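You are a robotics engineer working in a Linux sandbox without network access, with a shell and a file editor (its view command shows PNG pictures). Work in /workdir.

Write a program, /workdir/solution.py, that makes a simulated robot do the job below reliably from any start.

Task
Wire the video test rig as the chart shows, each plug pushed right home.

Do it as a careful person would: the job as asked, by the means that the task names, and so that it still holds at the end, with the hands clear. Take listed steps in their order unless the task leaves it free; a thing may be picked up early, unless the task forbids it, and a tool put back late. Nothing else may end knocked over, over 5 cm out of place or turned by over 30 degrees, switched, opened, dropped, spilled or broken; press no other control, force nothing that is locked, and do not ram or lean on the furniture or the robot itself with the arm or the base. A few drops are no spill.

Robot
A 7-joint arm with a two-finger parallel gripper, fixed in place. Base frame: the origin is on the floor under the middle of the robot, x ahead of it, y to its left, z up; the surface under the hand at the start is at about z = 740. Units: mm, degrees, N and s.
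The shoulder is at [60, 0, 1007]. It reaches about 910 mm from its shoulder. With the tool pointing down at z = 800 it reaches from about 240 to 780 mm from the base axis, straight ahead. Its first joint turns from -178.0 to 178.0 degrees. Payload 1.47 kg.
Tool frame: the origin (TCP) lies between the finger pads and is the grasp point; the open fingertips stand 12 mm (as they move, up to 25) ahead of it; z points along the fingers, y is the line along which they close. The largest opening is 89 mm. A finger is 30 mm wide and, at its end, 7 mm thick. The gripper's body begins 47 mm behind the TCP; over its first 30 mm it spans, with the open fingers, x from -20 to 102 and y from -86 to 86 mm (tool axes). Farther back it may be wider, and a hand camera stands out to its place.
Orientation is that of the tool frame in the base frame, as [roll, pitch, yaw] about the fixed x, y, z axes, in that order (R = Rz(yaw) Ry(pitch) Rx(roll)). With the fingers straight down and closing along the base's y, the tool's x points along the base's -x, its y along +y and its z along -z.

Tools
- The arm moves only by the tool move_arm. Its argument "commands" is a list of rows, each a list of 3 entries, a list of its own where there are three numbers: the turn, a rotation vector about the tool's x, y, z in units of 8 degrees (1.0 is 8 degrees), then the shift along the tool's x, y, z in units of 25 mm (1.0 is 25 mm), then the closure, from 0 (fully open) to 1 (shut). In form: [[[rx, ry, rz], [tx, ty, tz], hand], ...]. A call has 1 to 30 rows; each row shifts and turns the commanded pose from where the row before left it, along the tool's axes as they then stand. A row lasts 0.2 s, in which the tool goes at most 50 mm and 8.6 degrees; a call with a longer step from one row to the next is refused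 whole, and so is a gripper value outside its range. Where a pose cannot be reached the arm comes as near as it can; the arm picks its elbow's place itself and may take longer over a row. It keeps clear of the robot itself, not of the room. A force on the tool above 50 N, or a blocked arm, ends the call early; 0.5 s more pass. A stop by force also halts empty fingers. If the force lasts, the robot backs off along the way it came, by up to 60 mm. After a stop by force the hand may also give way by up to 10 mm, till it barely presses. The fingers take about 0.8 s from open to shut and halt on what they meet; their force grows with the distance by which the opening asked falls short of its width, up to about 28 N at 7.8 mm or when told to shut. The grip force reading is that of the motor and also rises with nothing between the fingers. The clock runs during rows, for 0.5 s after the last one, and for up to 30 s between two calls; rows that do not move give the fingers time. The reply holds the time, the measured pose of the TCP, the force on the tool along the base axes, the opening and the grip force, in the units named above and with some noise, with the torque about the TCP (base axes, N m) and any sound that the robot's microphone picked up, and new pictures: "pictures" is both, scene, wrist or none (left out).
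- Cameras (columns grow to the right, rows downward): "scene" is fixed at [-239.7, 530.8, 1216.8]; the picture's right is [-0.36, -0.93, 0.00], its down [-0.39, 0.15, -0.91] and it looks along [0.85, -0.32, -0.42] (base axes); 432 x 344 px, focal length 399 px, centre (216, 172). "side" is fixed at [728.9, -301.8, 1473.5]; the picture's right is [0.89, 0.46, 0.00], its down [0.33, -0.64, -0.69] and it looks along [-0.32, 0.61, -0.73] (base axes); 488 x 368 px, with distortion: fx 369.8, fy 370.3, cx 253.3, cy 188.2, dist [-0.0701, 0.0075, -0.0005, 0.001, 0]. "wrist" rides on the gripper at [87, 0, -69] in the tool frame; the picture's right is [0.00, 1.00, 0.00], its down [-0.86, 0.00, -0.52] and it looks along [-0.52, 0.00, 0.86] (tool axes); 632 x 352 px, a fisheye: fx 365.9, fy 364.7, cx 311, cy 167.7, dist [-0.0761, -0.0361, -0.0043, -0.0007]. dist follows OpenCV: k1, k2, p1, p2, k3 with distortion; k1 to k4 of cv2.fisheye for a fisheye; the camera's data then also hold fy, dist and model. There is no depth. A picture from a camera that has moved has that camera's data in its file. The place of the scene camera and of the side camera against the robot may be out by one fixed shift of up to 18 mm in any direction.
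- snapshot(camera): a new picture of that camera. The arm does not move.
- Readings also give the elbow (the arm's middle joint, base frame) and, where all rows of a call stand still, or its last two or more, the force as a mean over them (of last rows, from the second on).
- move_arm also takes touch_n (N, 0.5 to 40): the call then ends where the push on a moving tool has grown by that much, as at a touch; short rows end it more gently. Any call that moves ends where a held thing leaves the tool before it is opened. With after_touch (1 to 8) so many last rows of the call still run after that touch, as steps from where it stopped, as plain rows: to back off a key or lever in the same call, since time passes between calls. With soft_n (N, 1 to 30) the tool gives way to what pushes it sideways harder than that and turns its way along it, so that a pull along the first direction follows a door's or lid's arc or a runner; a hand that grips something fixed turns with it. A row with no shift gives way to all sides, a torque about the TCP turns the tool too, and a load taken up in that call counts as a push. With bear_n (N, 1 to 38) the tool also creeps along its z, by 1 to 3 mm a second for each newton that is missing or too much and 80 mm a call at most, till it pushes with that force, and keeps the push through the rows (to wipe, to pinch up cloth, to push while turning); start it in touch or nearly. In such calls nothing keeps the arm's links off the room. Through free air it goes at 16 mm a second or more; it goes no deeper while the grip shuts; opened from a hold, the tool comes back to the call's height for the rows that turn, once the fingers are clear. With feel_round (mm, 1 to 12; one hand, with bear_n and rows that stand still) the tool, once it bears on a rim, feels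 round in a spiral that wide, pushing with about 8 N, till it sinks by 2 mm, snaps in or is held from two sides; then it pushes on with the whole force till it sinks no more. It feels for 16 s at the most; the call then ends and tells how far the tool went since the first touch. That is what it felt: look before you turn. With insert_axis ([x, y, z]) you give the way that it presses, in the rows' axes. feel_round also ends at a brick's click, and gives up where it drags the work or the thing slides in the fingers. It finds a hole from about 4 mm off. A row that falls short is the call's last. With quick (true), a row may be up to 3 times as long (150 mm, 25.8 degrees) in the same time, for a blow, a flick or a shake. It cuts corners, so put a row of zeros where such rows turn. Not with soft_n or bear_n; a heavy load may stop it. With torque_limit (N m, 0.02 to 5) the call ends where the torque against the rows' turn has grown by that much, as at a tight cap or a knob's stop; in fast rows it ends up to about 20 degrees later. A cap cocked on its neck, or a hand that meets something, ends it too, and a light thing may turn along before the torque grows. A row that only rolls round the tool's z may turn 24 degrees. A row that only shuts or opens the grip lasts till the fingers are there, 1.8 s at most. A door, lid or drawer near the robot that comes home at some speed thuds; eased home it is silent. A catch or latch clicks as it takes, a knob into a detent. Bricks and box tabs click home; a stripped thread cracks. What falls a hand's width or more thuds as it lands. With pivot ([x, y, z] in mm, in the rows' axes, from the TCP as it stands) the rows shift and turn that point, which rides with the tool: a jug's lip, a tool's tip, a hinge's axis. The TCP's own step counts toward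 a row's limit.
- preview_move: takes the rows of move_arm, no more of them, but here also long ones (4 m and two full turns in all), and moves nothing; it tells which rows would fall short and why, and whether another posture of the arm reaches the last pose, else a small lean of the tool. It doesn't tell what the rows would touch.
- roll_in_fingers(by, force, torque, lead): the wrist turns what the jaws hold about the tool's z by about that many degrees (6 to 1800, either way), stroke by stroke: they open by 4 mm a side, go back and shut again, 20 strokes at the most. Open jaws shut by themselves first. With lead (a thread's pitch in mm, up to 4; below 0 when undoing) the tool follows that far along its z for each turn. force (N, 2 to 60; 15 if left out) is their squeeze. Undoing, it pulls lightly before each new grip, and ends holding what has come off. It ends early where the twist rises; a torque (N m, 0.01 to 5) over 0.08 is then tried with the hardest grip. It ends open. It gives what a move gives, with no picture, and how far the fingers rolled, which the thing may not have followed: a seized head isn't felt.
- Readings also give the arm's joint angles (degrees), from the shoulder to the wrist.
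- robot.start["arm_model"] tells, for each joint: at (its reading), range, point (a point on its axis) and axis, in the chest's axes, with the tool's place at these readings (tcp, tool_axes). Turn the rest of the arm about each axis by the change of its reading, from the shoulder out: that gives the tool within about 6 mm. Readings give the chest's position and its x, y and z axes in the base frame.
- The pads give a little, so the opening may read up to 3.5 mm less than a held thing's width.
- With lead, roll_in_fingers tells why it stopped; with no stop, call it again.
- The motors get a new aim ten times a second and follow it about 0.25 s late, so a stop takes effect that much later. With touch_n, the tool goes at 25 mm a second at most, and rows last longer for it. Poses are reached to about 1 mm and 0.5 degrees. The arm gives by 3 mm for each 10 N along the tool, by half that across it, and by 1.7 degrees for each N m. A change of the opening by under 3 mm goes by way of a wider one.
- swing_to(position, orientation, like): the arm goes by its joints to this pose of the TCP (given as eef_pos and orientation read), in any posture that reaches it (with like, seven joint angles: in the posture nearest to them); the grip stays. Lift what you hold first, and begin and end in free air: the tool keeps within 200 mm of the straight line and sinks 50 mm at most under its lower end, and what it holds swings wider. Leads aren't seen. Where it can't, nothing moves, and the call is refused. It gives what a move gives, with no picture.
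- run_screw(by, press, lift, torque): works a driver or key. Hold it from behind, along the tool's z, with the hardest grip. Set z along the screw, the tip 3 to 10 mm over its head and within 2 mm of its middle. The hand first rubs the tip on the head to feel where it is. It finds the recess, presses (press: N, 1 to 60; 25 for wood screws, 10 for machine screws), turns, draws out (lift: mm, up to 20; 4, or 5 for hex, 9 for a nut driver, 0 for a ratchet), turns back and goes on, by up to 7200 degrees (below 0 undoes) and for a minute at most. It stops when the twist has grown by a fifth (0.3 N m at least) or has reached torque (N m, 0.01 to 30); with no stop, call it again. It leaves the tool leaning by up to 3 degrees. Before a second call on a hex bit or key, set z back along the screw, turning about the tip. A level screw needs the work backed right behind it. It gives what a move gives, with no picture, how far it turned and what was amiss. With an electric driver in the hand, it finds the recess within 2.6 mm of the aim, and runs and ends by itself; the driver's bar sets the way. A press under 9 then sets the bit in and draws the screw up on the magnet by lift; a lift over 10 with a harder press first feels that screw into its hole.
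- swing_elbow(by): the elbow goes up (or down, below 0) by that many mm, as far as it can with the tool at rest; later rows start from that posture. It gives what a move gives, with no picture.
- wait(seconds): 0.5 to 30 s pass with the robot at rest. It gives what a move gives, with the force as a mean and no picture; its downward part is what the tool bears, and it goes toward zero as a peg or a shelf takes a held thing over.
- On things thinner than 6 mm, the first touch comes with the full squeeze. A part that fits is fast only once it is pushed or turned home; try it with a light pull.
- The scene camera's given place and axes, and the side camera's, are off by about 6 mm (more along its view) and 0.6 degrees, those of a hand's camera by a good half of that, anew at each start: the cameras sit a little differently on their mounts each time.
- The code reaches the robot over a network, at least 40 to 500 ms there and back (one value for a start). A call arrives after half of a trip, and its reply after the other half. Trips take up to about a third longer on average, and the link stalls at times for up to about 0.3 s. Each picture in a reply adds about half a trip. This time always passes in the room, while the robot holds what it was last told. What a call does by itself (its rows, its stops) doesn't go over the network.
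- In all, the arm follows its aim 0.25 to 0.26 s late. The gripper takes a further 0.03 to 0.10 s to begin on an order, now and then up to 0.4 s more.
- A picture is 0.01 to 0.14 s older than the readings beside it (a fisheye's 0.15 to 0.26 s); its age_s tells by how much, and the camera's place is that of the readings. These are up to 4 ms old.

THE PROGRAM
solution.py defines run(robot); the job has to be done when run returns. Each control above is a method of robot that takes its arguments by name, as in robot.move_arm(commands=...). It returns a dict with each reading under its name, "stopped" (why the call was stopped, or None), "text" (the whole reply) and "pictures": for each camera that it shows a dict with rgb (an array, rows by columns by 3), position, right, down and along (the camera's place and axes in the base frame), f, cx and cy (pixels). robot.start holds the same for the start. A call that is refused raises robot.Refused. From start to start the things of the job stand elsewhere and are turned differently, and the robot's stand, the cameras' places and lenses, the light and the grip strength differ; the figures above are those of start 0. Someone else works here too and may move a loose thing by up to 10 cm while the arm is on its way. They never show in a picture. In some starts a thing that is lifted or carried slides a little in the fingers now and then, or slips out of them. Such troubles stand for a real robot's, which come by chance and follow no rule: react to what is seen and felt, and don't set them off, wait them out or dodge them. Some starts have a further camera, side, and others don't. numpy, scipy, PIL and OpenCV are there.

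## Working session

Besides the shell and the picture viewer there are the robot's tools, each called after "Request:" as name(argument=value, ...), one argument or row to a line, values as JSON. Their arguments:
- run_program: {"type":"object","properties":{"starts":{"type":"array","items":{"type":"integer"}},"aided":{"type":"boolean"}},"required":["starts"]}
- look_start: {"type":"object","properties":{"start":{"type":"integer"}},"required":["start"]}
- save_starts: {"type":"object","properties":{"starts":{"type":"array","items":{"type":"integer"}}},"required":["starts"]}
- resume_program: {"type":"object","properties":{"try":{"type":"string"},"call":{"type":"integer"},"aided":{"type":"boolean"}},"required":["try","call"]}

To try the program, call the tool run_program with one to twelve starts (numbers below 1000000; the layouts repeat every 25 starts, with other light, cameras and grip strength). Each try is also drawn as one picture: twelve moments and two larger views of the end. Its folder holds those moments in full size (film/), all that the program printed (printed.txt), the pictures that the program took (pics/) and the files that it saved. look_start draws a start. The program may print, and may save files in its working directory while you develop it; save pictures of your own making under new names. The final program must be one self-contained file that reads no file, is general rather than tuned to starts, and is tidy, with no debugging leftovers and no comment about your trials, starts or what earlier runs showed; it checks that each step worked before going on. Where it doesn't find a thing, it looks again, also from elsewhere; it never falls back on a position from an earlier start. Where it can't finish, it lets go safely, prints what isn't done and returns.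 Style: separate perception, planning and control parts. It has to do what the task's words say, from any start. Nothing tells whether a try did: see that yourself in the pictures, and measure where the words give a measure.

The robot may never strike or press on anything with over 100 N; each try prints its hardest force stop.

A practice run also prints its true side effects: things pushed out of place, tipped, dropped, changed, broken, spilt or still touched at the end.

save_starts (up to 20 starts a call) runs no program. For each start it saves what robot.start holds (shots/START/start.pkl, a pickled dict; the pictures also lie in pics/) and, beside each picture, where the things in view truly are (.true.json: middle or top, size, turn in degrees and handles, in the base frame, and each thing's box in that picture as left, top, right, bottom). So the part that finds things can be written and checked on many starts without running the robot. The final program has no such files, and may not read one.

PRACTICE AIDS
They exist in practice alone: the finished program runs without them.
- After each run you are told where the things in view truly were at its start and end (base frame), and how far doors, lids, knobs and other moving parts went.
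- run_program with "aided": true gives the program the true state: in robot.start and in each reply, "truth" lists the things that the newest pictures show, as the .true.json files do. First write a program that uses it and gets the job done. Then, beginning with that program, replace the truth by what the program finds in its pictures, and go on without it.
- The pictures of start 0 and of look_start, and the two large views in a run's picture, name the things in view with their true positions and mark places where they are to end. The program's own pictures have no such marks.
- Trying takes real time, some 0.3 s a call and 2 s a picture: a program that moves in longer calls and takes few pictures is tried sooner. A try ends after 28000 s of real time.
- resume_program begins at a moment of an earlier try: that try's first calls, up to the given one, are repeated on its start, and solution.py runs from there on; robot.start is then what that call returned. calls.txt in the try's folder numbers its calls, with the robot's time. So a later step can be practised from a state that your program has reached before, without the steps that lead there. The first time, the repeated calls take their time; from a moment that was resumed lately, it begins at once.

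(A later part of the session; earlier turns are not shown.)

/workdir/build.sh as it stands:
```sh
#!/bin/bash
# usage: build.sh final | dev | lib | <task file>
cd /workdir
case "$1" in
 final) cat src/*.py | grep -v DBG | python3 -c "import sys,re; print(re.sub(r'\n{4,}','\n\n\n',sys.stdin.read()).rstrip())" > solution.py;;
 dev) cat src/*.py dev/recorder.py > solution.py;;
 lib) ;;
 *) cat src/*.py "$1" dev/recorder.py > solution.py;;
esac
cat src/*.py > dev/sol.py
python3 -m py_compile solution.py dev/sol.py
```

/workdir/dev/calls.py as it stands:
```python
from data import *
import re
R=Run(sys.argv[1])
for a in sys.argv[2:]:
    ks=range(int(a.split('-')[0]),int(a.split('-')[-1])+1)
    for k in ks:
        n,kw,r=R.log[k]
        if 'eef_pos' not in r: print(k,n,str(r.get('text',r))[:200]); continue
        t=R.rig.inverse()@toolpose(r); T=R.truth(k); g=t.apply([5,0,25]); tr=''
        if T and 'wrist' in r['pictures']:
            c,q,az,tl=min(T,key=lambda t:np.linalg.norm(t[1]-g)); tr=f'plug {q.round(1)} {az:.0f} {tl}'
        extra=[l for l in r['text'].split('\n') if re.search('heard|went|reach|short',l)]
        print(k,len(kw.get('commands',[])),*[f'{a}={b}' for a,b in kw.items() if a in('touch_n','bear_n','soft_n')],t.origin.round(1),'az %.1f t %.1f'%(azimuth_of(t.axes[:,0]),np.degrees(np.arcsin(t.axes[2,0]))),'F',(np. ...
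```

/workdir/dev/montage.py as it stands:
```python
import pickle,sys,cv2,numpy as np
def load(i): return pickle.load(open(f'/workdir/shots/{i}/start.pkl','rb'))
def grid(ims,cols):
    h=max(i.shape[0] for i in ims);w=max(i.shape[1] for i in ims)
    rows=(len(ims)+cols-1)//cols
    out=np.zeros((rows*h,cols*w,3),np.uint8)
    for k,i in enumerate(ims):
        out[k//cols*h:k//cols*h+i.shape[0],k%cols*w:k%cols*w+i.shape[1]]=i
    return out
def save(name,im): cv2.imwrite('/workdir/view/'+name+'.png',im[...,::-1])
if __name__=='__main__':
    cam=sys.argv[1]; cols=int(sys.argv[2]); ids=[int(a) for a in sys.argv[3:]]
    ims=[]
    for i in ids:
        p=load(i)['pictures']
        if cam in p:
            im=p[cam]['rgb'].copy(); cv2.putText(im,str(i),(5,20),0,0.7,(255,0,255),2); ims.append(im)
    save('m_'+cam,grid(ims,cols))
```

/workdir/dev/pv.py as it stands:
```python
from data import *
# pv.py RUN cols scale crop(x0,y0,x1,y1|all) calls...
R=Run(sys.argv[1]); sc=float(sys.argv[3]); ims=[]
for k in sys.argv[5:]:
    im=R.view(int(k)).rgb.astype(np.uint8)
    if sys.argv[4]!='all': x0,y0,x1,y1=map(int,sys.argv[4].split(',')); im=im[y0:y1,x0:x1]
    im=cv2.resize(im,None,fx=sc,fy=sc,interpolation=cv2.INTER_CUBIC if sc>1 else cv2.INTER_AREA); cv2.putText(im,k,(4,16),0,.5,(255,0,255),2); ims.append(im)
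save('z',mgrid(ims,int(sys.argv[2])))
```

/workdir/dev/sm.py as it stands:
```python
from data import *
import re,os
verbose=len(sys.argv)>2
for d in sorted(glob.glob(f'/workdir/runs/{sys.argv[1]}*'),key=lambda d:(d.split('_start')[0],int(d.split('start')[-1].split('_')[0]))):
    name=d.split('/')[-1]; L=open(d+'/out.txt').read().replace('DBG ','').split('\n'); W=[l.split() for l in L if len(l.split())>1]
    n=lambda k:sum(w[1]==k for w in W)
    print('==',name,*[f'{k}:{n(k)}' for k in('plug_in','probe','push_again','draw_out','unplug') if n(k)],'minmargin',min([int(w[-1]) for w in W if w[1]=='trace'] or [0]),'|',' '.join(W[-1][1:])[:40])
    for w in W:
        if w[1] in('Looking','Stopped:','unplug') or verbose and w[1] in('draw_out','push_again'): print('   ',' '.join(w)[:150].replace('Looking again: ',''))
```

```bash
cd /workdir && ./build.sh final && awk 'length>120{print FILENAME": "FNR": "length}' solution.py; grep -n "DBG\|NOTES\|show(" solution.py; wc -l solution.py; ./build.sh dev
```

```text
1491 solution.py
```

Request:
run_program(
  starts=[1004,1005,1007,1010,1011,1012,1013,1014,1016,1018,1021,1023],
  aided=false,
)

```text
start 1004: the program ran to its end; ended at 858 s after 362 calls; force stops 0; side effects: none; picture: runs/017_start1004/film.png
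truly, at the start (base frame, mm): yellow video lead middle [238.0, 378.0, 743.0]; yellow video plug middle [285.0, 477.0, 746.0], turned -36.0 degrees; yellow video plug middle [325.0, 450.0, 747.0], turned -42.0 degrees; red power lead middle [349.0, 391.0, 743.0]; red power plug middle [433.0, 460.0, 746.0], turned -65.0 degrees; red power plug middle [455.0, 418.0, 746.0], turned -64.0 degrees; red power lead middle [458.0, 238.0, 743.0]; red power plug middle [501.0, 339.0, 746.0], turned -36.0 degrees; red power plug middle [540.0, 311.0, 746.0], turned -36.0 degrees; yellow video lead middle [555.0, 169.0, 743.0]; yellow video plug middle [600.0, 271.0, 746.0], turned -37.0 degrees; yellow video plug middle [639.0, 243.0, 746.0], turned -36.0 degrees; red power lead middle [548.0, 112.0, 744.0]; red power plug middle [647.0, 158.0, 747.0], turned -75.0 degrees; red power plug middle [656.0, 111.0, 746.0], turned -80.0 degrees; wiring chart middle [694.0, 568.0, 873.0], turned -43.0 degrees
truly, at the end (base frame, mm): yellow video lead middle [351.0, 448.0, 760.0]; yellow video plug middle [386.0, 563.0, 780.0], turned -45.0 degrees; yellow video plug middle [464.0, 485.0, 780.0], turned -45.0 degrees; red power lead middle [426.0, 388.0, 762.0]; red power plug middle [413.0, 533.0, 780.0], turned -44.0 degrees; red power plug middle [568.0, 378.0, 780.0], turned -45.0 degrees; red power lead middle [473.0, 330.0, 760.0]; red power plug middle [490.0, 455.0, 780.0], turned -45.0 degrees; red power plug middle [596.0, 349.0, 780.0], turned -45.0 degrees; yellow video lead middle [529.0, 283.0, 764.0]; yellow video plug middle [520.0, 429.0, 780.0], turned -45.0 degrees; yellow video plug middle [676.0, 273.0, 780.0], turned -45.0 degrees; red power lead middle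 [589.0, 210.0, 761.0]; red power plug middle [625.0, 321.0, 780.0], turned -45.0 degrees; red power plug middle [703.0, 243.0, 780.0], turned -45.0 degrees
The rig is wired as the chart shows, with every plug home.

start 1005: the program ran to its end; ended at 782 s after 368 calls; force stops 0; side effects: none; picture: runs/017_start1005/film.png
truly, at the start (base frame, mm): yellow video lead middle [290.0, 287.0, 742.0]; yellow video plug middle [372.0, 363.0, 746.0], turned -60.0 degrees; yellow video plug middle [395.0, 322.0, 747.0], turned -61.0 degrees; red power lead middle [413.0, 315.0, 743.0]; red power plug middle [470.0, 409.0, 746.0], turned -44.0 degrees; red power plug middle [504.0, 376.0, 746.0], turned -44.0 degrees; red power lead middle [550.0, 127.0, 744.0]; red power plug middle [565.0, 236.0, 746.0], turned -19.0 degrees; red power plug middle [609.0, 218.0, 746.0], turned -21.0 degrees; yellow video lead middle [605.0, 61.0, 746.0]; yellow video plug middle [669.0, 149.0, 746.0], turned -49.0 degrees; yellow video plug middle [698.0, 121.0, 746.0], turned -44.0 degrees; red power lead middle [692.0, 31.0, 744.0]; red power plug middle [769.0, 99.0, 746.0], turned -62.0 degrees; red power plug middle [797.0, 69.0, 746.0], turned -60.0 degrees
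truly, at the end (base frame, mm): yellow video lead middle [457.0, 342.0, 760.0]; yellow video plug middle [492.0, 457.0, 780.0], turned -45.0 degrees; yellow video plug middle [570.0, 379.0, 780.0], turned -45.0 degrees; red power lead middle [530.0, 283.0, 763.0]; red power plug middle [519.0, 427.0, 780.0], turned -45.0 degrees; red power plug middle [674.0, 272.0, 780.0], turned -45.0 degrees; red power lead middle [579.0, 223.0, 759.0]; red power plug middle [597.0, 349.0, 780.0], turned -44.0 degrees; red power plug middle [703.0, 243.0, 780.0], turned -43.0 degrees; yellow video lead middle [635.0, 178.0, 764.0]; yellow video plug middle [626.0, 323.0, 780.0], turned -45.0 degrees; yellow video plug middle [782.0, 167.0, 780.0], turned -46.0 degrees; red power lead middle [695.0, 104.0, 761.0]; red power plug middle [731.0, 215.0, 780.0], turned -44.0 degrees; red power plug middle [809.0, 137.0, 780.0], turned -45.0 degrees
The rig is wired as the chart shows, with every plug home.

start 1007: the program ran to its end; ended at 836 s after 399 calls; force stops 0; side effects: none; picture: runs/017_start1007/film.png
truly, at the start (base frame, mm): yellow video lead middle [254.0, 358.0, 743.0]; yellow video plug middle [351.0, 413.0, 746.0], turned -73.0 degrees; yellow video plug middle [365.0, 368.0, 746.0], turned -73.0 degrees; red power lead middle [424.0, 221.0, 743.0]; red power plug middle [430.0, 330.0, 746.0], turned -16.0 degrees; red power plug middle [476.0, 317.0, 746.0], turned -16.0 degrees; red power lead middle [538.0, 131.0, 744.0]; red power plug middle [538.0, 239.0, 746.0], turned -12.0 degrees; red power plug middle [585.0, 229.0, 746.0], turned -12.0 degrees; yellow video lead middle [545.0, 62.0, 743.0]; yellow video plug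 middle [619.0, 145.0, 747.0], turned -55.0 degrees; yellow video plug middle [648.0, 106.0, 746.0], turned -54.0 degrees; red power lead middle [571.0, -68.0, 742.0]; red power plug middle [631.0, 23.0, 746.0], turned -46.0 degrees; red power plug middle [664.0, -12.0, 746.0], turned -46.0 degrees
truly, at the end (base frame, mm): yellow video lead middle [386.0, 342.0, 761.0]; yellow video plug middle [421.0, 457.0, 780.0], turned -45.0 degrees; yellow video plug middle [499.0, 379.0, 780.0], turned -45.0 degrees; red power lead middle [460.0, 283.0, 762.0]; red power plug middle [448.0, 427.0, 780.0], turned -45.0 degrees; red power plug middle [603.0, 272.0, 780.0], turned -45.0 degrees; red power lead middle [507.0, 224.0, 759.0]; red power plug middle [526.0, 349.0, 780.0], turned -45.0 degrees; red power plug middle [632.0, 243.0, 780.0], turned -45.0 degrees; yellow video lead middle [565.0, 179.0, 762.0]; yellow video plug middle [556.0, 323.0, 780.0], turned -45.0 degrees; yellow video plug middle [711.0, 167.0, 780.0], turned -45.0 degrees; red power lead middle [625.0, 103.0, 761.0]; red power plug middle [660.0, 215.0, 780.0], turned -45.0 degrees; red power plug middle [738.0, 137.0, 780.0], turned -45.0 degrees
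The rig is wired as the chart shows, with every plug home.

start 1010: the program ran to its end; ended at 817 s after 370 calls; force stops 0; side effects: none; picture: runs/017_start1010/film.png
truly, at the start (base frame, mm): yellow video lead middle [214.0, 374.0, 743.0]; yellow video plug middle [298.0, 447.0, 746.0], turned -62.0 degrees; yellow video plug middle [321.0, 404.0, 746.0], turned -62.0 degrees; red power lead middle [275.0, 243.0, 743.0]; red power plug middle [361.0, 309.0, 746.0], turned -65.0 degrees; red power plug middle [381.0, 265.0, 746.0], turned -65.0 degrees; red power lead middle [457.0, 115.0, 746.0]; red power plug middle [450.0, 230.0, 747.0], turned -8.0 degrees; red power plug middle [501.0, 210.0, 747.0], turned -7.0 degrees; yellow video lead middle [451.0, 128.0, 743.0]; yellow video plug middle [547.0, 183.0, 746.0], turned -72.0 degrees; yellow video plug middle [561.0, 137.0, 746.0], turned -74.0 degrees; red power lead middle [571.0, -121.0, 743.0]; red power plug middle [602.0, -16.0, 746.0], turned -30.0 degrees; red power plug middle [644.0, -40.0, 746.0], turned -30.0 degrees
truly, at the end (base frame, mm): yellow video lead middle [351.0, 307.0, 761.0]; yellow video plug middle [386.0, 422.0, 780.0], turned -45.0 degrees; yellow video plug middle [464.0, 344.0, 780.0], turned -45.0 degrees; red power lead middle [424.0, 247.0, 764.0]; red power plug middle [413.0, 392.0, 780.0], turned -45.0 degrees; red power plug middle [568.0, 236.0, 780.0], turned -45.0 degrees; red power lead middle [471.0, 190.0, 760.0]; red power plug middle [490.0, 314.0, 780.0], turned -45.0 degrees; red power plug middle [597.0, 208.0, 780.0], turned -45.0 degrees; yellow video lead middle [530.0, 142.0, 763.0]; yellow video plug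 middle [520.0, 287.0, 780.0], turned -45.0 degrees; yellow video plug middle [676.0, 132.0, 780.0], turned -45.0 degrees; red power lead middle [590.0, 68.0, 761.0]; red power plug middle [625.0, 180.0, 780.0], turned -45.0 degrees; red power plug middle [703.0, 102.0, 780.0], turned -45.0 degrees
The rig is wired as the chart shows, with every plug home.

start 1011: the program ran to its end; ended at 759 s after 362 calls; force stops 0; side effects: none; picture: runs/017_start1011/film.png
truly, at the start (base frame, mm): yellow video lead middle [357.0, 264.0, 743.0]; yellow video plug middle [436.0, 343.0, 746.0], turned -57.0 degrees; yellow video plug middle [462.0, 303.0, 746.0], turned -57.0 degrees; red power lead middle [476.0, 163.0, 743.0]; red power plug middle [533.0, 256.0, 746.0], turned -44.0 degrees; red power plug middle [567.0, 222.0, 746.0], turned -44.0 degrees; red power lead middle [566.0, 72.0, 743.0]; red power plug middle [601.0, 175.0, 746.0], turned -31.0 degrees; red power plug middle [642.0, 150.0, 746.0], turned -31.0 degrees; yellow video lead middle [581.0, -19.0, 744.0]; yellow video plug middle [629.0, 82.0, 747.0], turned -38.0 degrees; yellow video plug middle [667.0, 51.0, 746.0], turned -38.0 degrees; red power lead middle [607.0, -127.0, 741.0]; red power plug middle [660.0, -32.0, 746.0], turned -42.0 degrees; red power plug middle [695.0, -65.0, 746.0], turned -42.0 degrees
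truly, at the end (base frame, mm): yellow video lead middle [457.0, 271.0, 761.0]; yellow video plug middle [492.0, 386.0, 780.0], turned -45.0 degrees; yellow video plug middle [570.0, 308.0, 780.0], turned -45.0 degrees; red power lead middle [530.0, 212.0, 762.0]; red power plug middle [519.0, 356.0, 780.0], turned -44.0 degrees; red power plug middle [674.0, 201.0, 780.0], turned -46.0 degrees; red power lead middle [578.0, 153.0, 760.0]; red power plug middle [596.0, 278.0, 781.0], turned -45.0 degrees; red power plug middle [703.0, 173.0, 780.0], turned -45.0 degrees; yellow video lead middle [636.0, 106.0, 764.0]; yellow video plug middle [626.0, 252.0, 780.0], turned -45.0 degrees; yellow video plug middle [782.0, 96.0, 780.0], turned -45.0 degrees; red power lead middle [696.0, 33.0, 761.0]; red power plug middle [731.0, 144.0, 780.0], turned -45.0 degrees; red power plug middle [809.0, 67.0, 780.0], turned -45.0 degrees
The rig is wired as the chart shows, with every plug home.

start 1012: the program ran to its end; ended at 756 s after 350 calls; force stops 0; side effects: none; picture: runs/017_start1012/film.png
truly, at the start (base frame, mm): yellow video lead middle [212.0, 337.0, 744.0]; yellow video plug middle [232.0, 457.0, 746.0], turned -20.0 degrees; yellow video plug middle [269.0, 419.0, 746.0], turned -18.0 degrees; red power lead middle [281.0, 280.0, 745.0]; red power plug middle [335.0, 369.0, 747.0], turned -46.0 degrees; red power plug middle [376.0, 343.0, 747.0], turned -46.0 degrees; red power lead middle [379.0, 284.0, 743.0]; red power plug middle [431.0, 380.0, 746.0], turned -41.0 degrees; red power plug middle [467.0, 348.0, 746.0], turned -42.0 degrees; yellow video lead middle [412.0, 148.0, 743.0]; yellow video plug middle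 [479.0, 236.0, 746.0], turned -50.0 degrees; yellow video plug middle [510.0, 200.0, 746.0], turned -50.0 degrees; red power lead middle [532.0, 137.0, 743.0]; red power plug middle [596.0, 225.0, 746.0], turned -49.0 degrees; red power plug middle [628.0, 188.0, 746.0], turned -49.0 degrees
truly, at the end (base frame, mm): yellow video lead middle [334.0, 400.0, 766.0]; yellow video plug middle [350.0, 528.0, 780.0], turned -45.0 degrees; yellow video plug middle [428.0, 450.0, 780.0], turned -45.0 degrees; red power lead middle [407.0, 353.0, 765.0]; red power plug middle [377.0, 497.0, 780.0], turned -44.0 degrees; red power plug middle [533.0, 342.0, 780.0], turned -45.0 degrees; red power lead middle [439.0, 293.0, 758.0]; red power plug middle [455.0, 420.0, 780.0], turned -44.0 degrees; red power plug middle [561.0, 314.0, 779.0], turned -45.0 degrees; yellow video lead middle [495.0, 249.0, 761.0]; yellow video plug middle [485.0, 393.0, 780.0], turned -45.0 degrees; yellow video plug middle [641.0, 238.0, 780.0], turned -45.0 degrees; red power lead middle [555.0, 173.0, 761.0]; red power plug middle [589.0, 286.0, 780.0], turned -45.0 degrees; red power plug middle [667.0, 208.0, 780.0], turned -45.0 degrees
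The rig is wired as the chart shows, with every plug home.

start 1013: the program ran to its end; ended at 981 s after 440 calls; force stops 0; side effects: none; picture: runs/017_start1013/film.png
truly, at the start (base frame, mm): yellow video lead middle [295.0, 303.0, 744.0]; yellow video plug middle [321.0, 413.0, 746.0], turned -26.0 degrees; yellow video plug middle [367.0, 387.0, 747.0], turned -28.0 degrees; red power lead middle [349.0, 327.0, 743.0]; red power plug middle [449.0, 368.0, 746.0], turned -79.0 degrees; red power plug middle [458.0, 321.0, 746.0], turned -80.0 degrees; red power lead middle [430.0, 173.0, 744.0]; red power plug middle [489.0, 262.0, 746.0], turned -44.0 degrees; red power plug middle [525.0, 230.0, 746.0], turned -49.0 degrees; yellow video lead middle [485.0, 168.0, 743.0]; yellow video plug middle [588.0, 227.0, 746.0], turned -72.0 degrees; yellow video plug middle [589.0, 172.0, 746.0], turned -69.0 degrees; red power lead middle [597.0, -19.0, 743.0]; red power plug middle [631.0, 85.0, 746.0], turned -31.0 degrees; red power plug middle [672.0, 60.0, 746.0], turned -31.0 degrees
truly, at the end (base frame, mm): yellow video lead middle [385.0, 343.0, 761.0]; yellow video plug middle [421.0, 457.0, 780.0], turned -45.0 degrees; yellow video plug middle [499.0, 379.0, 780.0], turned -45.0 degrees; red power lead middle [459.0, 283.0, 764.0]; red power plug middle [448.0, 427.0, 780.0], turned -44.0 degrees; red power plug middle [603.0, 272.0, 780.0], turned -45.0 degrees; red power lead middle [505.0, 227.0, 760.0]; red power plug middle [526.0, 349.0, 780.0], turned -45.0 degrees; red power plug middle [632.0, 243.0, 780.0], turned -44.0 degrees; yellow video lead middle [567.0, 176.0, 762.0]; yellow video plug middle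 [556.0, 322.0, 780.0], turned -44.0 degrees; yellow video plug middle [711.0, 167.0, 780.0], turned -45.0 degrees; red power lead middle [625.0, 103.0, 761.0]; red power plug middle [660.0, 215.0, 780.0], turned -45.0 degrees; red power plug middle [738.0, 137.0, 780.0], turned -45.0 degrees
The rig is wired as the chart shows, with every plug home.

start 1014: the program ran to its end; ended at 831 s after 370 calls; force stops 0; side effects: none; picture: runs/017_start1014/film.png
truly, at the start (base frame, mm): yellow video lead middle [280.0, 424.0, 743.0]; yellow video plug middle [322.0, 527.0, 746.0], turned -34.0 degrees; yellow video plug middle [361.0, 500.0, 746.0], turned -34.0 degrees; red power lead middle [337.0, 316.0, 743.0]; red power plug middle [380.0, 416.0, 746.0], turned -36.0 degrees; red power plug middle [419.0, 388.0, 746.0], turned -36.0 degrees; red power lead middle [449.0, 148.0, 743.0]; red power plug middle [451.0, 257.0, 746.0], turned -14.0 degrees; red power plug middle [497.0, 246.0, 746.0], turned -14.0 degrees; yellow video lead middle [565.0, 78.0, 743.0]; yellow video plug middle [589.0, 186.0, 746.0], turned -25.0 degrees; yellow video plug middle [632.0, 166.0, 746.0], turned -25.0 degrees; red power lead middle [589.0, -54.0, 743.0]; red power plug middle [638.0, 43.0, 746.0], turned -39.0 degrees; red power plug middle [675.0, 13.0, 746.0], turned -39.0 degrees
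truly, at the end (base frame, mm): yellow video lead middle [387.0, 341.0, 761.0]; yellow video plug middle [421.0, 457.0, 780.0], turned -45.0 degrees; yellow video plug middle [499.0, 379.0, 780.0], turned -45.0 degrees; red power lead middle [460.0, 284.0, 759.0]; red power plug middle [448.0, 427.0, 780.0], turned -45.0 degrees; red power plug middle [604.0, 272.0, 780.0], turned -45.0 degrees; red power lead middle [506.0, 225.0, 760.0]; red power plug middle [526.0, 349.0, 780.0], turned -45.0 degrees; red power plug middle [632.0, 243.0, 780.0], turned -46.0 degrees; yellow video lead middle [565.0, 177.0, 763.0]; yellow video plug middle [556.0, 323.0, 780.0], turned -45.0 degrees; yellow video plug middle [711.0, 167.0, 780.0], turned -45.0 degrees; red power lead middle [625.0, 103.0, 761.0]; red power plug middle [660.0, 215.0, 780.0], turned -45.0 degrees; red power plug middle [738.0, 137.0, 780.0], turned -45.0 degrees
The rig is wired as the chart shows, with every plug home.

start 1016: the program ran to its end; ended at 837 s after 381 calls; force stops 0; side effects: none; picture: runs/017_start1016/film.png
truly, at the start (base frame, mm): yellow video lead middle [247.0, 465.0, 743.0]; yellow video plug middle [291.0, 567.0, 746.0], turned -35.0 degrees; yellow video plug middle [330.0, 539.0, 746.0], turned -35.0 degrees; red power lead middle [314.0, 363.0, 743.0]; red power plug middle [399.0, 432.0, 746.0], turned -64.0 degrees; red power plug middle [420.0, 388.0, 746.0], turned -64.0 degrees; red power lead middle [453.0, 288.0, 743.0]; red power plug middle [530.0, 366.0, 746.0], turned -54.0 degrees; red power plug middle [558.0, 327.0, 746.0], turned -54.0 degrees; yellow video lead middle [378.0, 155.0, 740.0]; yellow video plug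 middle [426.0, 255.0, 747.0], turned -38.0 degrees; yellow video plug middle [463.0, 225.0, 746.0], turned -38.0 degrees; red power lead middle [601.0, 123.0, 743.0]; red power plug middle [638.0, 226.0, 746.0], turned -33.0 degrees; red power plug middle [678.0, 200.0, 746.0], turned -33.0 degrees; wiring chart middle [748.0, 559.0, 873.0], turned -46.0 degrees
truly, at the end (base frame, mm): yellow video lead middle [350.0, 448.0, 761.0]; yellow video plug middle [386.0, 563.0, 780.0], turned -45.0 degrees; yellow video plug middle [464.0, 485.0, 780.0], turned -45.0 degrees; red power lead middle [425.0, 389.0, 760.0]; red power plug middle [413.0, 533.0, 780.0], turned -45.0 degrees; red power plug middle [568.0, 377.0, 780.0], turned -45.0 degrees; red power lead middle [469.0, 332.0, 761.0]; red power plug middle [490.0, 455.0, 780.0], turned -46.0 degrees; red power plug middle [597.0, 349.0, 780.0], turned -45.0 degrees; yellow video lead middle [530.0, 282.0, 765.0]; yellow video plug middle [520.0, 428.0, 780.0], turned -45.0 degrees; yellow video plug middle [676.0, 273.0, 780.0], turned -45.0 degrees; red power lead middle [590.0, 209.0, 760.0]; red power plug middle [625.0, 321.0, 780.0], turned -45.0 degrees; red power plug middle [703.0, 243.0, 780.0], turned -45.0 degrees
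The rig is wired as the chart shows, with every plug home.

start 1018: the program ran to its end; ended at 900 s after 367 calls; force stops 0; side effects: none; picture: runs/017_start1018/film.png
truly, at the start (base frame, mm): yellow video lead middle [260.0, 405.0, 743.0]; yellow video plug middle [319.0, 500.0, 746.0], turned -44.0 degrees; yellow video plug middle [353.0, 466.0, 746.0], turned -44.0 degrees; red power lead middle [358.0, 281.0, 743.0]; red power plug middle [426.0, 366.0, 746.0], turned -52.0 degrees; red power plug middle [456.0, 328.0, 746.0], turned -52.0 degrees; red power lead middle [447.0, 201.0, 743.0]; red power plug middle [536.0, 264.0, 746.0], turned -68.0 degrees; red power plug middle [554.0, 219.0, 746.0], turned -68.0 degrees; yellow video lead middle [555.0, 78.0, 743.0]; yellow video plug middle [607.0, 176.0, 746.0], turned -40.0 degrees; yellow video plug middle [643.0, 145.0, 746.0], turned -40.0 degrees; red power lead middle [541.0, -38.0, 742.0]; red power plug middle [619.0, 38.0, 746.0], turned -58.0 degrees; red power plug middle [644.0, -2.0, 746.0], turned -58.0 degrees
truly, at the end (base frame, mm): yellow video lead middle [386.0, 342.0, 761.0]; yellow video plug middle [421.0, 457.0, 780.0], turned -45.0 degrees; yellow video plug middle [499.0, 379.0, 780.0], turned -45.0 degrees; red power lead middle [460.0, 283.0, 763.0]; red power plug middle [448.0, 427.0, 780.0], turned -45.0 degrees; red power plug middle [604.0, 272.0, 780.0], turned -45.0 degrees; red power lead middle [507.0, 225.0, 759.0]; red power plug middle [526.0, 349.0, 780.0], turned -45.0 degrees; red power plug middle [632.0, 243.0, 780.0], turned -45.0 degrees; yellow video lead middle [564.0, 178.0, 763.0]; yellow video plug middle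 [556.0, 323.0, 780.0], turned -45.0 degrees; yellow video plug middle [711.0, 167.0, 780.0], turned -45.0 degrees; red power lead middle [625.0, 104.0, 761.0]; red power plug middle [660.0, 215.0, 780.0], turned -45.0 degrees; red power plug middle [738.0, 137.0, 780.0], turned -45.0 degrees
The rig is wired as the chart shows, with every plug home.

start 1021: the program ran to its end; ended at 861 s after 374 calls; force stops 0; side effects: none; picture: runs/017_start1021/film.png
truly, at the start (base frame, mm): yellow video lead middle [306.0, 360.0, 743.0]; yellow video plug middle [347.0, 464.0, 746.0], turned -34.0 degrees; yellow video plug middle [387.0, 437.0, 746.0], turned -34.0 degrees; red power lead middle [356.0, 198.0, 744.0]; red power plug middle [419.0, 302.0, 746.0], turned -39.0 degrees; red power plug middle [427.0, 256.0, 747.0], turned -29.0 degrees; red power lead middle [441.0, 178.0, 743.0]; red power plug middle [521.0, 251.0, 746.0], turned -57.0 degrees; red power plug middle [546.0, 212.0, 746.0], turned -61.0 degrees; yellow video lead middle [588.0, 34.0, 743.0]; yellow video plug middle [641.0, 132.0, 746.0], turned -41.0 degrees; yellow video plug middle [677.0, 100.0, 746.0], turned -41.0 degrees; red power lead middle [713.0, -49.0, 743.0]; red power plug middle [727.0, 59.0, 746.0], turned -20.0 degrees; red power plug middle [772.0, 42.0, 746.0], turned -20.0 degrees
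truly, at the end (base frame, mm): yellow video lead middle [516.0, 300.0, 779.0]; yellow video plug middle [457.0, 421.0, 780.0], turned -44.0 degrees; yellow video plug middle [534.0, 343.0, 780.0], turned -44.0 degrees; red power lead middle [487.0, 263.0, 765.0]; red power plug middle [483.0, 392.0, 780.0], turned -45.0 degrees; red power plug middle [638.0, 237.0, 780.0], turned -47.0 degrees; red power lead middle [543.0, 189.0, 758.0]; red power plug middle [561.0, 314.0, 780.0], turned -44.0 degrees; red power plug middle [667.0, 208.0, 780.0], turned -45.0 degrees; yellow video lead middle [600.0, 143.0, 761.0]; yellow video plug middle [591.0, 287.0, 780.0], turned -45.0 degrees; yellow video plug middle [747.0, 132.0, 780.0], turned -45.0 degrees; red power lead middle [661.0, 67.0, 761.0]; red power plug middle [696.0, 180.0, 780.0], turned -45.0 degrees; red power plug middle [773.0, 102.0, 781.0], turned -45.0 degrees
The rig is wired as the chart shows, with every plug home.

start 1023: the program ran to its end; ended at 753 s after 359 calls; force stops 0; side effects: none; picture: runs/017_start1023/film.png
truly, at the start (base frame, mm): yellow video lead middle [413.0, 312.0, 743.0]; yellow video plug middle [403.0, 420.0, 746.0], turned -12.0 degrees; yellow video plug middle [455.0, 418.0, 746.0], turned -10.0 degrees; red power lead middle [431.0, 282.0, 745.0]; red power plug middle [518.0, 349.0, 747.0], turned -62.0 degrees; red power plug middle [534.0, 309.0, 746.0], turned -64.0 degrees; red power lead middle [558.0, 150.0, 743.0]; red power plug middle [612.0, 244.0, 746.0], turned -42.0 degrees; red power plug middle [648.0, 212.0, 746.0], turned -44.0 degrees; yellow video lead middle [607.0, 72.0, 743.0]; yellow video plug middle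 [656.0, 172.0, 746.0], turned -36.0 degrees; yellow video plug middle [693.0, 142.0, 746.0], turned -40.0 degrees; red power lead middle [756.0, -41.0, 743.0]; red power plug middle [762.0, 68.0, 746.0], turned -16.0 degrees; red power plug middle [808.0, 55.0, 746.0], turned -16.0 degrees
truly, at the end (base frame, mm): yellow video lead middle [457.0, 342.0, 761.0]; yellow video plug middle [492.0, 457.0, 780.0], turned -45.0 degrees; yellow video plug middle [570.0, 379.0, 780.0], turned -45.0 degrees; red power lead middle [530.0, 283.0, 764.0]; red power plug middle [519.0, 427.0, 780.0], turned -45.0 degrees; red power plug middle [674.0, 272.0, 780.0], turned -45.0 degrees; red power lead middle [579.0, 223.0, 759.0]; red power plug middle [596.0, 349.0, 780.0], turned -44.0 degrees; red power plug middle [703.0, 243.0, 780.0], turned -44.0 degrees; yellow video lead middle [635.0, 178.0, 763.0]; yellow video plug middle [626.0, 323.0, 780.0], turned -45.0 degrees; yellow video plug middle [782.0, 167.0, 780.0], turned -45.0 degrees; red power lead middle [696.0, 103.0, 761.0]; red power plug middle [731.0, 215.0, 780.0], turned -45.0 degrees; red power plug middle [809.0, 137.0, 780.0], turned -45.0 degrees
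The rig is wired as the chart shows, with every plug home.
```

```bash
cd /workdir/dev; python3 sm.py 017 v | cut -c1-110; for d in ../runs/017*; do echo $(basename $d) snaps $(grep -c "push True" $d/out.txt) $(grep gaps $d/out.txt | tail -1 | cut -d' ' -f4-); done; python3 - <<'EOF'
from data import *
import collections
for d in sorted(glob.glob('/workdir/runs/017*')):
    log=pickle.load(open(d+'/log.pkl','rb')); H=collections.Counter(); F=0
    for n,kw,r in log:
        for l in r.get('text','').split('\n'):
            if l.startswith('heard'): H[''.join(c for c in l if not c.isdigit())[:60]]+=1
        if 'wrist_force' in r: F=max(F,np.linalg.norm(r['wrist_force']))
    print(d[-4:],round(F),dict(H))
EOF
```

```text
== 017_start1004 plug_in:10 probe:10 minmargin 69 | The rig is wired as the chart shows, wit
== 017_start1005 plug_in:10 probe:10 minmargin 52 | The rig is wired as the chart shows, wit
== 017_start1007 plug_in:10 probe:11 push_again:1 minmargin 38 | The rig is wired as the chart shows, wit
    [377] push_again 4
== 017_start1010 plug_in:10 probe:10 minmargin 32 | The rig is wired as the chart shows, wit
== 017_start1011 plug_in:10 probe:10 minmargin 49 | The rig is wired as the chart shows, wit
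== 017_start1012 plug_in:10 probe:10 minmargin 87 | The rig is wired as the chart shows, wit
== 017_start1013 plug_in:10 probe:10 draw_out:3 minmargin 33 | The rig is wired as the chart shows, wit
    [309] draw_out R [ 192.5 -109.7 9.4] az 77.4 p 11.8
    [329] draw_out R [ 185.9 -105.3 9. ] az 62.2 p 10.3
    [384] draw_out R [ 229.6 -116.6 9.5] az 55.6 p 0.0
== 017_start1014 plug_in:10 probe:10 draw_out:1 minmargin 33 | The rig is wired as the chart shows, wit
    [317] draw_out Y [-103.1 -36.4 6.5] az 143.9 p 0.0
== 017_start1016 plug_in:11 probe:10 minmargin 86 | The rig is wired as the chart shows, wit
    [341] the fingers stopped 4 mm short of their place.
== 017_start1018 plug_in:10 probe:10 minmargin 72 | The rig is wired as the chart shows, wit
== 017_start1021 plug_in:10 probe:10 push_again:1 minmargin 46 | The rig is wired as the chart shows, wit
    [350] push_again 0
== 017_start1023 plug_in:10 probe:10 minmargin 72 | The rig is wired as the chart shows, wit
017_start1004 snaps 10 0:0.0 1:-0.3 2:-0.2 3:-0.2 4:-0.2 5:-0.2 6:-0.5 7:0.3 8:0.6 9:0.3
017_start1005 snaps 10 0:0.0 1:-0.2 2:0.0 3:0.3 4:0.5 5:0.0 6:0.3 7:0.3 8:0.4 9:0.1
017_start1007 snaps 10 0:0.7 1:0.4 2:0.3 3:0.4 4:0.5 5:0.2 6:0.2 7:0.4 8:0.3 9:0.4
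017_start1010 snaps 10 0:0.8 1:0.5 2:0.6 3:0.1 4:0.3 5:0.2 6:0.0 7:0.0 8:0.2 9:0.0
017_start1011 snaps 10 0:0.4 1:0.2 2:0.2 3:-0.1 4:0.2 5:0.0 6:0.1 7:-0.3 8:-0.2 9:-0.3
017_start1012 snaps 10 0:0.2 1:-0.1 2:-0.1 3:-0.1 4:0.0 5:-0.2 6:0.1 7:0.0 8:0.0 9:-0.2
017_start1013 snaps 10 0:0.2 1:-0.1 2:0.2 3:0.0 4:0.3 5:-0.2 6:-0.2 7:0.4 8:0.5 9:0.2
017_start1014 snaps 10 0:0.3 1:0.0 2:0.2 3:-0.1 4:0.1 5:-0.1 6:-0.2 7:0.1 8:0.3 9:0.0
017_start1016 snaps 10 0:0.3 1:0.1 2:0.4 3:0.3 4:0.3 5:0.1 6:0.0 7:0.3 8:0.4 9:0.1
017_start1018 snaps 10 0:0.5 1:0.2 2:0.3 3:0.3 4:0.5 5:0.0 6:-0.2 7:0.3 8:0.2 9:0.0
017_start1021 snaps 10 0:0.5 1:0.5 2:1.0 3:0.7 4:0.8 5:0.4 6:0.4 7:0.6 8:0.7 9:0.5
017_start1023 snaps 10 0:0.3 1:-0.1 2:0.0 3:0.2 4:0.1 5:-0.2 6:-0.3 7:-0.1 8:-0.1 9:-0.3
1004 22 {'heard: snap': 10}
1005 21 {'heard: snap': 10}
1007 22 {'heard: snap': 10}
1010 22 {'heard: snap': 10}
1011 21 {'heard: snap': 10}
1012 22 {'heard: snap': 10}
1013 22 {'heard: snap': 10}
1014 21 {'heard: snap': 10}
1016 22 {'heard: snap': 10}
1018 22 {'heard: snap': 10}
1021 21 {'heard: snap': 10}
1023 22 {'heard: snap': 10}
```

View /workdir/runs/017_start1021/film.png

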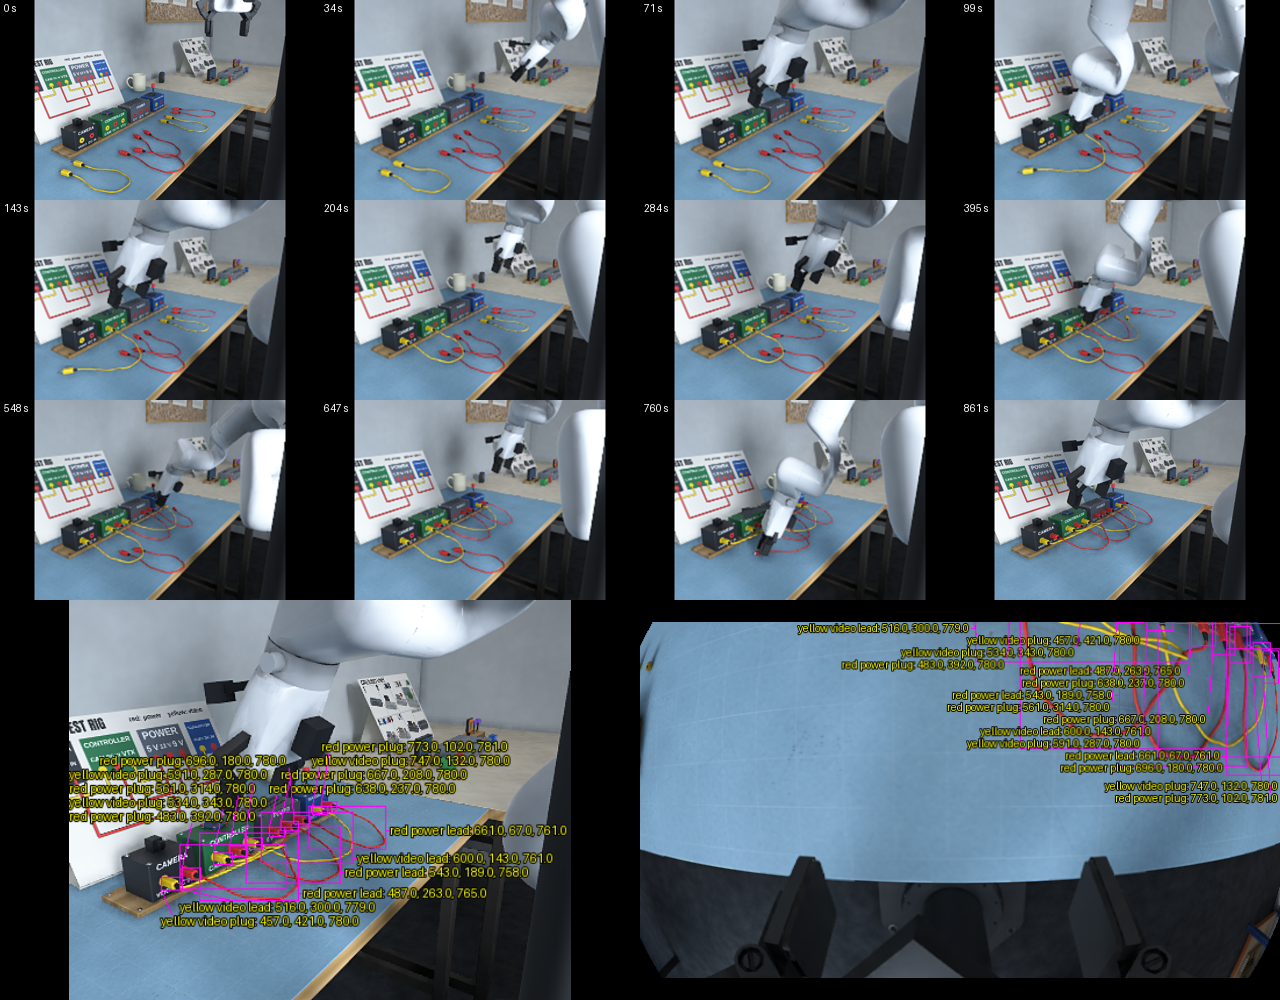

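```bash
cd /workdir && grep -h "carried" runs/01[2-7]*/out.txt | sed 's/.*\[//; s/\]//' | awk '{printf "%.0f\n", sqrt($1*$1+$2*$2+$3*$3)}' | sort -n | uniq -c | tr '\n' ';'; ./build.sh final; sed -n '/^# Control: handling plugs/,$p' solution.py | sed -n '1,75p;/^class Wiring/,$p' | cut -c1-125 | awk 'NR<=75 || NR>118'
```

```text
    425 0;     12 1;      1 20;# Control: handling plugs
# =============================================================================

CARRY_HEIGHT = 62.0
PROBE_FORCE, PUSH_FORCE = 9.0, 24.0
HOME_GAP = 1.1

# Where the pin is tried round a socket's middle (to the right, up), in order.
PROBES = ((0, 0), (0, 2), (0, -2), (0, 4), (1.8, 1), (-1.8, 1), (1.8, -1), (-1.8, -1), (0, -4), (0, 6),
          (1.8, 3), (-1.8, 3), (1.8, -3), (-1.8, -3), (0, -6))


class Hold:
    """A plug between the fingers, which shut on it here."""

    def __init__(self, arm, plug):
        arm.set_opening(0)
        view, tool = arm.view(), arm.pose
        if abs(arm.opening - PLUG_WIDTH) > 1.6:
            raise Trouble(f"the fingers shut to {arm.opening:.1f} mm, which is not a plug's width")
        centre = tool.apply(tool.local(plug.centre) * [1, 0, 1])
        plug = replace(plug, centre=centre, azimuth=azimuth_of(tool.axes[:, 0]))
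        self.arm, self.ends = arm, end_shifts(view, plug, body_shift(view, plug))
        along = min(self.ends, key=abs)
        self.ends -= along
        self.taken = replace(plug, centre=centre + along * plug.heading)
        self.in_tool = tool.inverse() @ self.taken.pose

    @property
    def plug(self):
        return self.taken.placed(self.arm.pose @ self.in_tool)

    @property
    def overhang(self):
        """How far the plug's nose stands ahead of the fingertips."""
        return PLUG_LENGTH / 2 - self.in_tool.local([FINGER_HALF_WIDTH, 0, fingertip_reach(PLUG_WIDTH)])[0]

    def tool_for(self, plug):
        """The tool's pose that brings the held plug to this one's place."""
        return plug.pose @ self.in_tool.inverse()

    def slide(self):
        """How far the plug's rear and front edge have moved in the picture since it was taken."""
        view = self.arm.view()
        if abs(self.arm.opening - PLUG_WIDTH) > 2.0:
            raise Trouble("the plug has slipped out of the fingers")
        return end_shifts(view, self.plug, body_shift(view, self.plug)) - self.ends

    def check_ready(self):
        """Make sure that the plug is held fit to go into a socket."""
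        if np.abs(self.slide()).min() > 2.0:
            raise Trouble("the plug has slid in the fingers")
        if not 1.0 < self.overhang < 12.0:
            raise Trouble("the plug sits badly in the fingers")
        if pin_cover(self.arm.view(), self.plug) > 0.6:
            raise Trouble("a cable lies across the plug's pin")


def take(arm, plug):
    """Shut the fingers on a plug, and shift the grip if the plug turns out to lie farther ahead or back."""
    hold = Hold(arm, plug)
    ahead = (hold.taken.centre - plug.centre) @ plug.heading
    if abs(ahead) < 2.5:
        return hold
    arm.set_opening(PLUG_WIDTH + 6)
    arm.move_exactly(arm.pose.shifted(ahead * plug.heading), step=3, touch_n=4)
    return Hold(arm, hold.taken)


def come_down(arm, grasp):
    """Lower the open fingers at the grasp's entry, and slide them gently to the grasp from there."""
    ahead, aside, _ = grasp.entry

    def at(*steps):
        return grasp.pose.shifted(grasp.offset(steps))
        for view in views:
            view.hide(clutter(self.leads, plug, 4), 1.5)
        seen, _ = fit_plug(plug, views, (3, 3, 4, 6, 10))
        shown = fit_plug(seen, views[-1:], (0.3, 0.3, 0.1, 0.5, 0.1))[1]
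        if shown < 0.65 or np.linalg.norm(seen.centre[:2] - plug.centre[:2]) > 5:
            raise Trouble("the plug is no longer where it was seen")
        seen = rested(seen)
        plug.centre, plug.azimuth, plug.pitch = seen.centre, seen.azimuth, seen.pitch

    def plug_in(self, plug):
        arm, socket = self.arm, self.sockets[plug]
        self.look_closely(plug)
        grasp = plan_grasp(plug, self.leads)
        if grasp.room == -np.inf:
            raise Trouble("there is no room for the fingers")
        come_down(arm, grasp)
        hold = take(arm, plug)
        try:
            arrived = carry(hold, seated_plug(socket, PIN_LENGTH[plug.colour] + 18), way_out(plug, grasp, self.leads))
            hold.check_ready()
            if not arrived:
                raise Trouble("the plug could not be carried all the way")
            insert(hold, socket)
        except Trouble:
            if arm.opening > CABLE_RADIUS:
                lay_down(hold, free_spot(plug, hold.plug.centre, self.leads))
            raise
        finally:
            self.trackers[plug.colour].note_move(plug, hold.plug)

    def take_seated(self, socket):
        plug = seated_plug(socket, max(self.gaps[socket], 0.0))
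        self.arm.move(hold_pose(plug).shifted(120 * UP))
        come_down(self.arm, Grasp(hold_pose(plug, ahead=-1.0, raised=-3.0), 24.0))
        return take(self.arm, plug)

    def push_again(self, socket):
        """Push a plug that stands out; if that keeps failing, something is in its way, so take it out."""
        self.pushes[socket] += 1
        if self.pushes[socket] % 3 == 0:
            return self.unplug(next(plug for plug in self.sockets if plug.socket == socket))
        hold = self.take_seated(socket)
        was_home = seating_gap([self.arm.view()], socket) < HOME_GAP
        if push_home(hold, socket) and was_home:
            self.misread[socket] = min(self.gaps[socket], HOME_GAP) - HOME_GAP / 2

    def unplug(self, plug):
        hold = self.take_seated(plug.socket)
        lay_down(hold, free_spot(plug, plug.centre, self.leads))
        self.trackers[plug.colour].note_move(plug, hold.plug)

    def draw_out(self, plug):
        """Draw a plug that cannot be taken where it lies into the open; each time by another grasp."""
        failures = self.tries[self.sockets[plug]] - 1
        spot = free_spot(plug, plug.centre, self.leads, 22 + 6 * failures)
        for grasp in plan_tugs(plug, self.leads)[2 * failures:][:30]:
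            if self.arm.reaches(grasp.pose.shifted(150 * UP), grasp.pose):
                return tug(self.arm, grasp, plug, spot)
        raise Trouble("a plug is out of reach")

    def can_take(self, plug):
        grasp = plan_grasp(plug, self.leads)
        return grasp.room > -2.0 and self.arm.reaches(grasp.pose.shifted(75 * UP), grasp.pose)

    def fetch_next(self):
        """Plug in the loose plug that is best taken now, or draw it out first."""
        costs = order_costs(self.leads, self.sockets)
        easy = {plug: self.can_take(plug) for plug in sorted(costs, key=costs.get)[:3]}
        plug = min(easy, key=lambda plug: costs[plug] + 0.3 * self.tries[self.sockets[plug]] - 0.7 * easy[plug])
        self.tries[self.sockets[plug]] += 1
        if easy[plug] and self.tries[self.sockets[plug]] % 3:
            self.plug_in(plug)
        else:
            self.draw_out(plug)

    def take_step(self):
        misplaced = [plug for plug, socket in self.sockets.items() if plug.socket not in (None, socket)]
        proud = [socket for socket in self.open_sockets() if socket in self.gaps]
        try:
            if misplaced:
                self.unplug(misplaced[0])
            elif proud:
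                self.push_again(proud[0])
            else:
                self.fetch_next()
        except Trouble as trouble:
            print(f"Looking again: {trouble}.")
        let_go(self.arm)

    def finish(self):
        self.survey()
        for _ in range(self.MAX_STEPS):
            if not self.open_sockets():
                return
            self.take_step()
            self.survey()


def run(robot):
    arm, job = Arm(robot), None
    try:
        locate_rig(arm)
        job = Wiring(arm, study_chart(arm))
        job.finish()
    except (Trouble, robot.Refused) as trouble:
        print(f"Stopped: {trouble}.")
    left = job.open_sockets() if job else range(len(SOCKETS))
    if left:
        print("Not done: " + ", ".join(SOCKET_NAMES[socket] for socket in left) + ".")
    else:
        print("The rig is wired as the chart shows, with every plug home.")
```

```bash
cd /workdir && grep "carried" runs/01[2-7]*/out.txt | awk '{s=$0; sub(/.*\[/,"",s); sub(/\]/,"",s); split(s,a," "); if (a[1]^2+a[2]^2+a[3]^2>25) print}' | tee /tmp/hit.txt; f=$(cut -d: -f1 /tmp/hit.txt); k=$(sed 's/[^[]*\[\([0-9]*\)\].*/\1/' /tmp/hit.txt); grep -B5 -A10 "^\[$k\] DBG carried" $f | cut -c1-150; cd dev; n=$(echo $f | cut -d/ -f2); python3 calls.py $n $((k-3))-$((k+8)) | cut -c1-170; python3 pv.py $n 2 0.9 all $((k-6)) $((k-2)) $k $((k+8))
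```

```text
runs/017_start1021/out.txt:[301] DBG carried [-0.   0.1] 13.4 [-19.75   2.47   0.81]
[290] DBG plug_in R [  95.  -148.2   10.8] az 101.2 p 18.1 -> 5
[293] DBG close R [  96.  -148.9    6.9] az 103.6 p -0.2 0.96
[293] DBG grasp [0. 0. 0.] 24 [32. 12.  0.] 2.6 [-11.66  -2.83   0.  ]
[297] DBG down [0.19 0.37 0.05] False [-0.42  1.13  0.3 ]
[299] DBG hold 13.4 [0.4 0.8] [-0.25  0.59  0.67]
[301] DBG carried [-0.   0.1] 13.4 [-19.75   2.47   0.81]
[305] DBG probe 0 0 [ 0.1  -5.75 -0.2 ] [-2.02 -1.75  0.44] -0.0
[307] DBG push True [260.    -0.85  39.91] [ -5.17 -16.47   4.4 ] False 0
[309] DBG pushed 5 0.0 [260.01  -0.84  39.9 ] [-1.91 -1.87  0.72]
[319] DBG trace 0 [10, 15, 19] margin 46
[319] DBG trace 1 [57, 16] margin 71
[319] DBG gaps 0:1.0 2:0.7 3:0.6 4:0.5 5:0.1 6:-0.1 7:0.3 8:0.2 9:0.0
[320] DBG plug_in R [  53.4 -111.9    6.5] az 141.4 p 0.0 -> 1
[323] DBG close R [  53.7 -112.3    5.9] az 140.6 p 0.0 0.94
[323] DBG grasp [0. 0. 0.] 24 [0. 0. 0.] 20.2 [0. 0. 0.]
[328] DBG down [-0.18 -0.25 -0.55] False [-1.06 -0.21  0.2 ]
298 1 [  99.6 -162.2   31.3] az 103.9 t 25.2 F [-0.3  0.8  0.5] o 13.4   
299 6 [  99.6 -162.3   31.3] az 103.9 t 25.2 F [-0.3  0.6  0.7] o 13.4   
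300 5 [  88.3 -165.    45.6] az 103.9 t 25.2 F [-0.1 -0.1  0.3] o 13.4   
301 25 [241.6 -52.4  62. ] az 90.4 t 25.3 F [-19.7   2.5   0.8] o 13.4   
302 6 [259.  -42.   64.8] az 89.8 t 25.4 F [-0.6  0.6 -0.4] o 13.4   
303 1 [260.3 -40.6  64.8] az 90.2 t 25.4 F [0.1 0.6 0.4] o 13.4   
304 9 touch_n=9.0 [260.2 -33.9  64.8] az 90.2 t 25.1 F [-1.3  0.1  0.9] o 13.4  stopped in row 9: the force on the tool changed by as much a 
305 6 [260.2 -34.   64.6] az 90.4 t 25.2 F [-2.  -1.7  0.4] o 13.4   
306 1 [260.2 -34.1  64.6] az 90.4 t 25.3 F [-2.7 -3.   2.8] o 13.4   
307 14 touch_n=24.0 [260.1 -28.8  65. ] az 90.1 t 24.6 F [ -5.2 -16.5   4.4] o 13.4   heard: snap
308 1 [260.  -28.9  64.9] az 90.2 t 24.8 F [-1.6 -1.7 -0.4] o 13.4   
309 6 [260.  -28.9  64.9] az 90.3 t 24.8 F [-1.9 -1.9  0.7] o 13.4   
```

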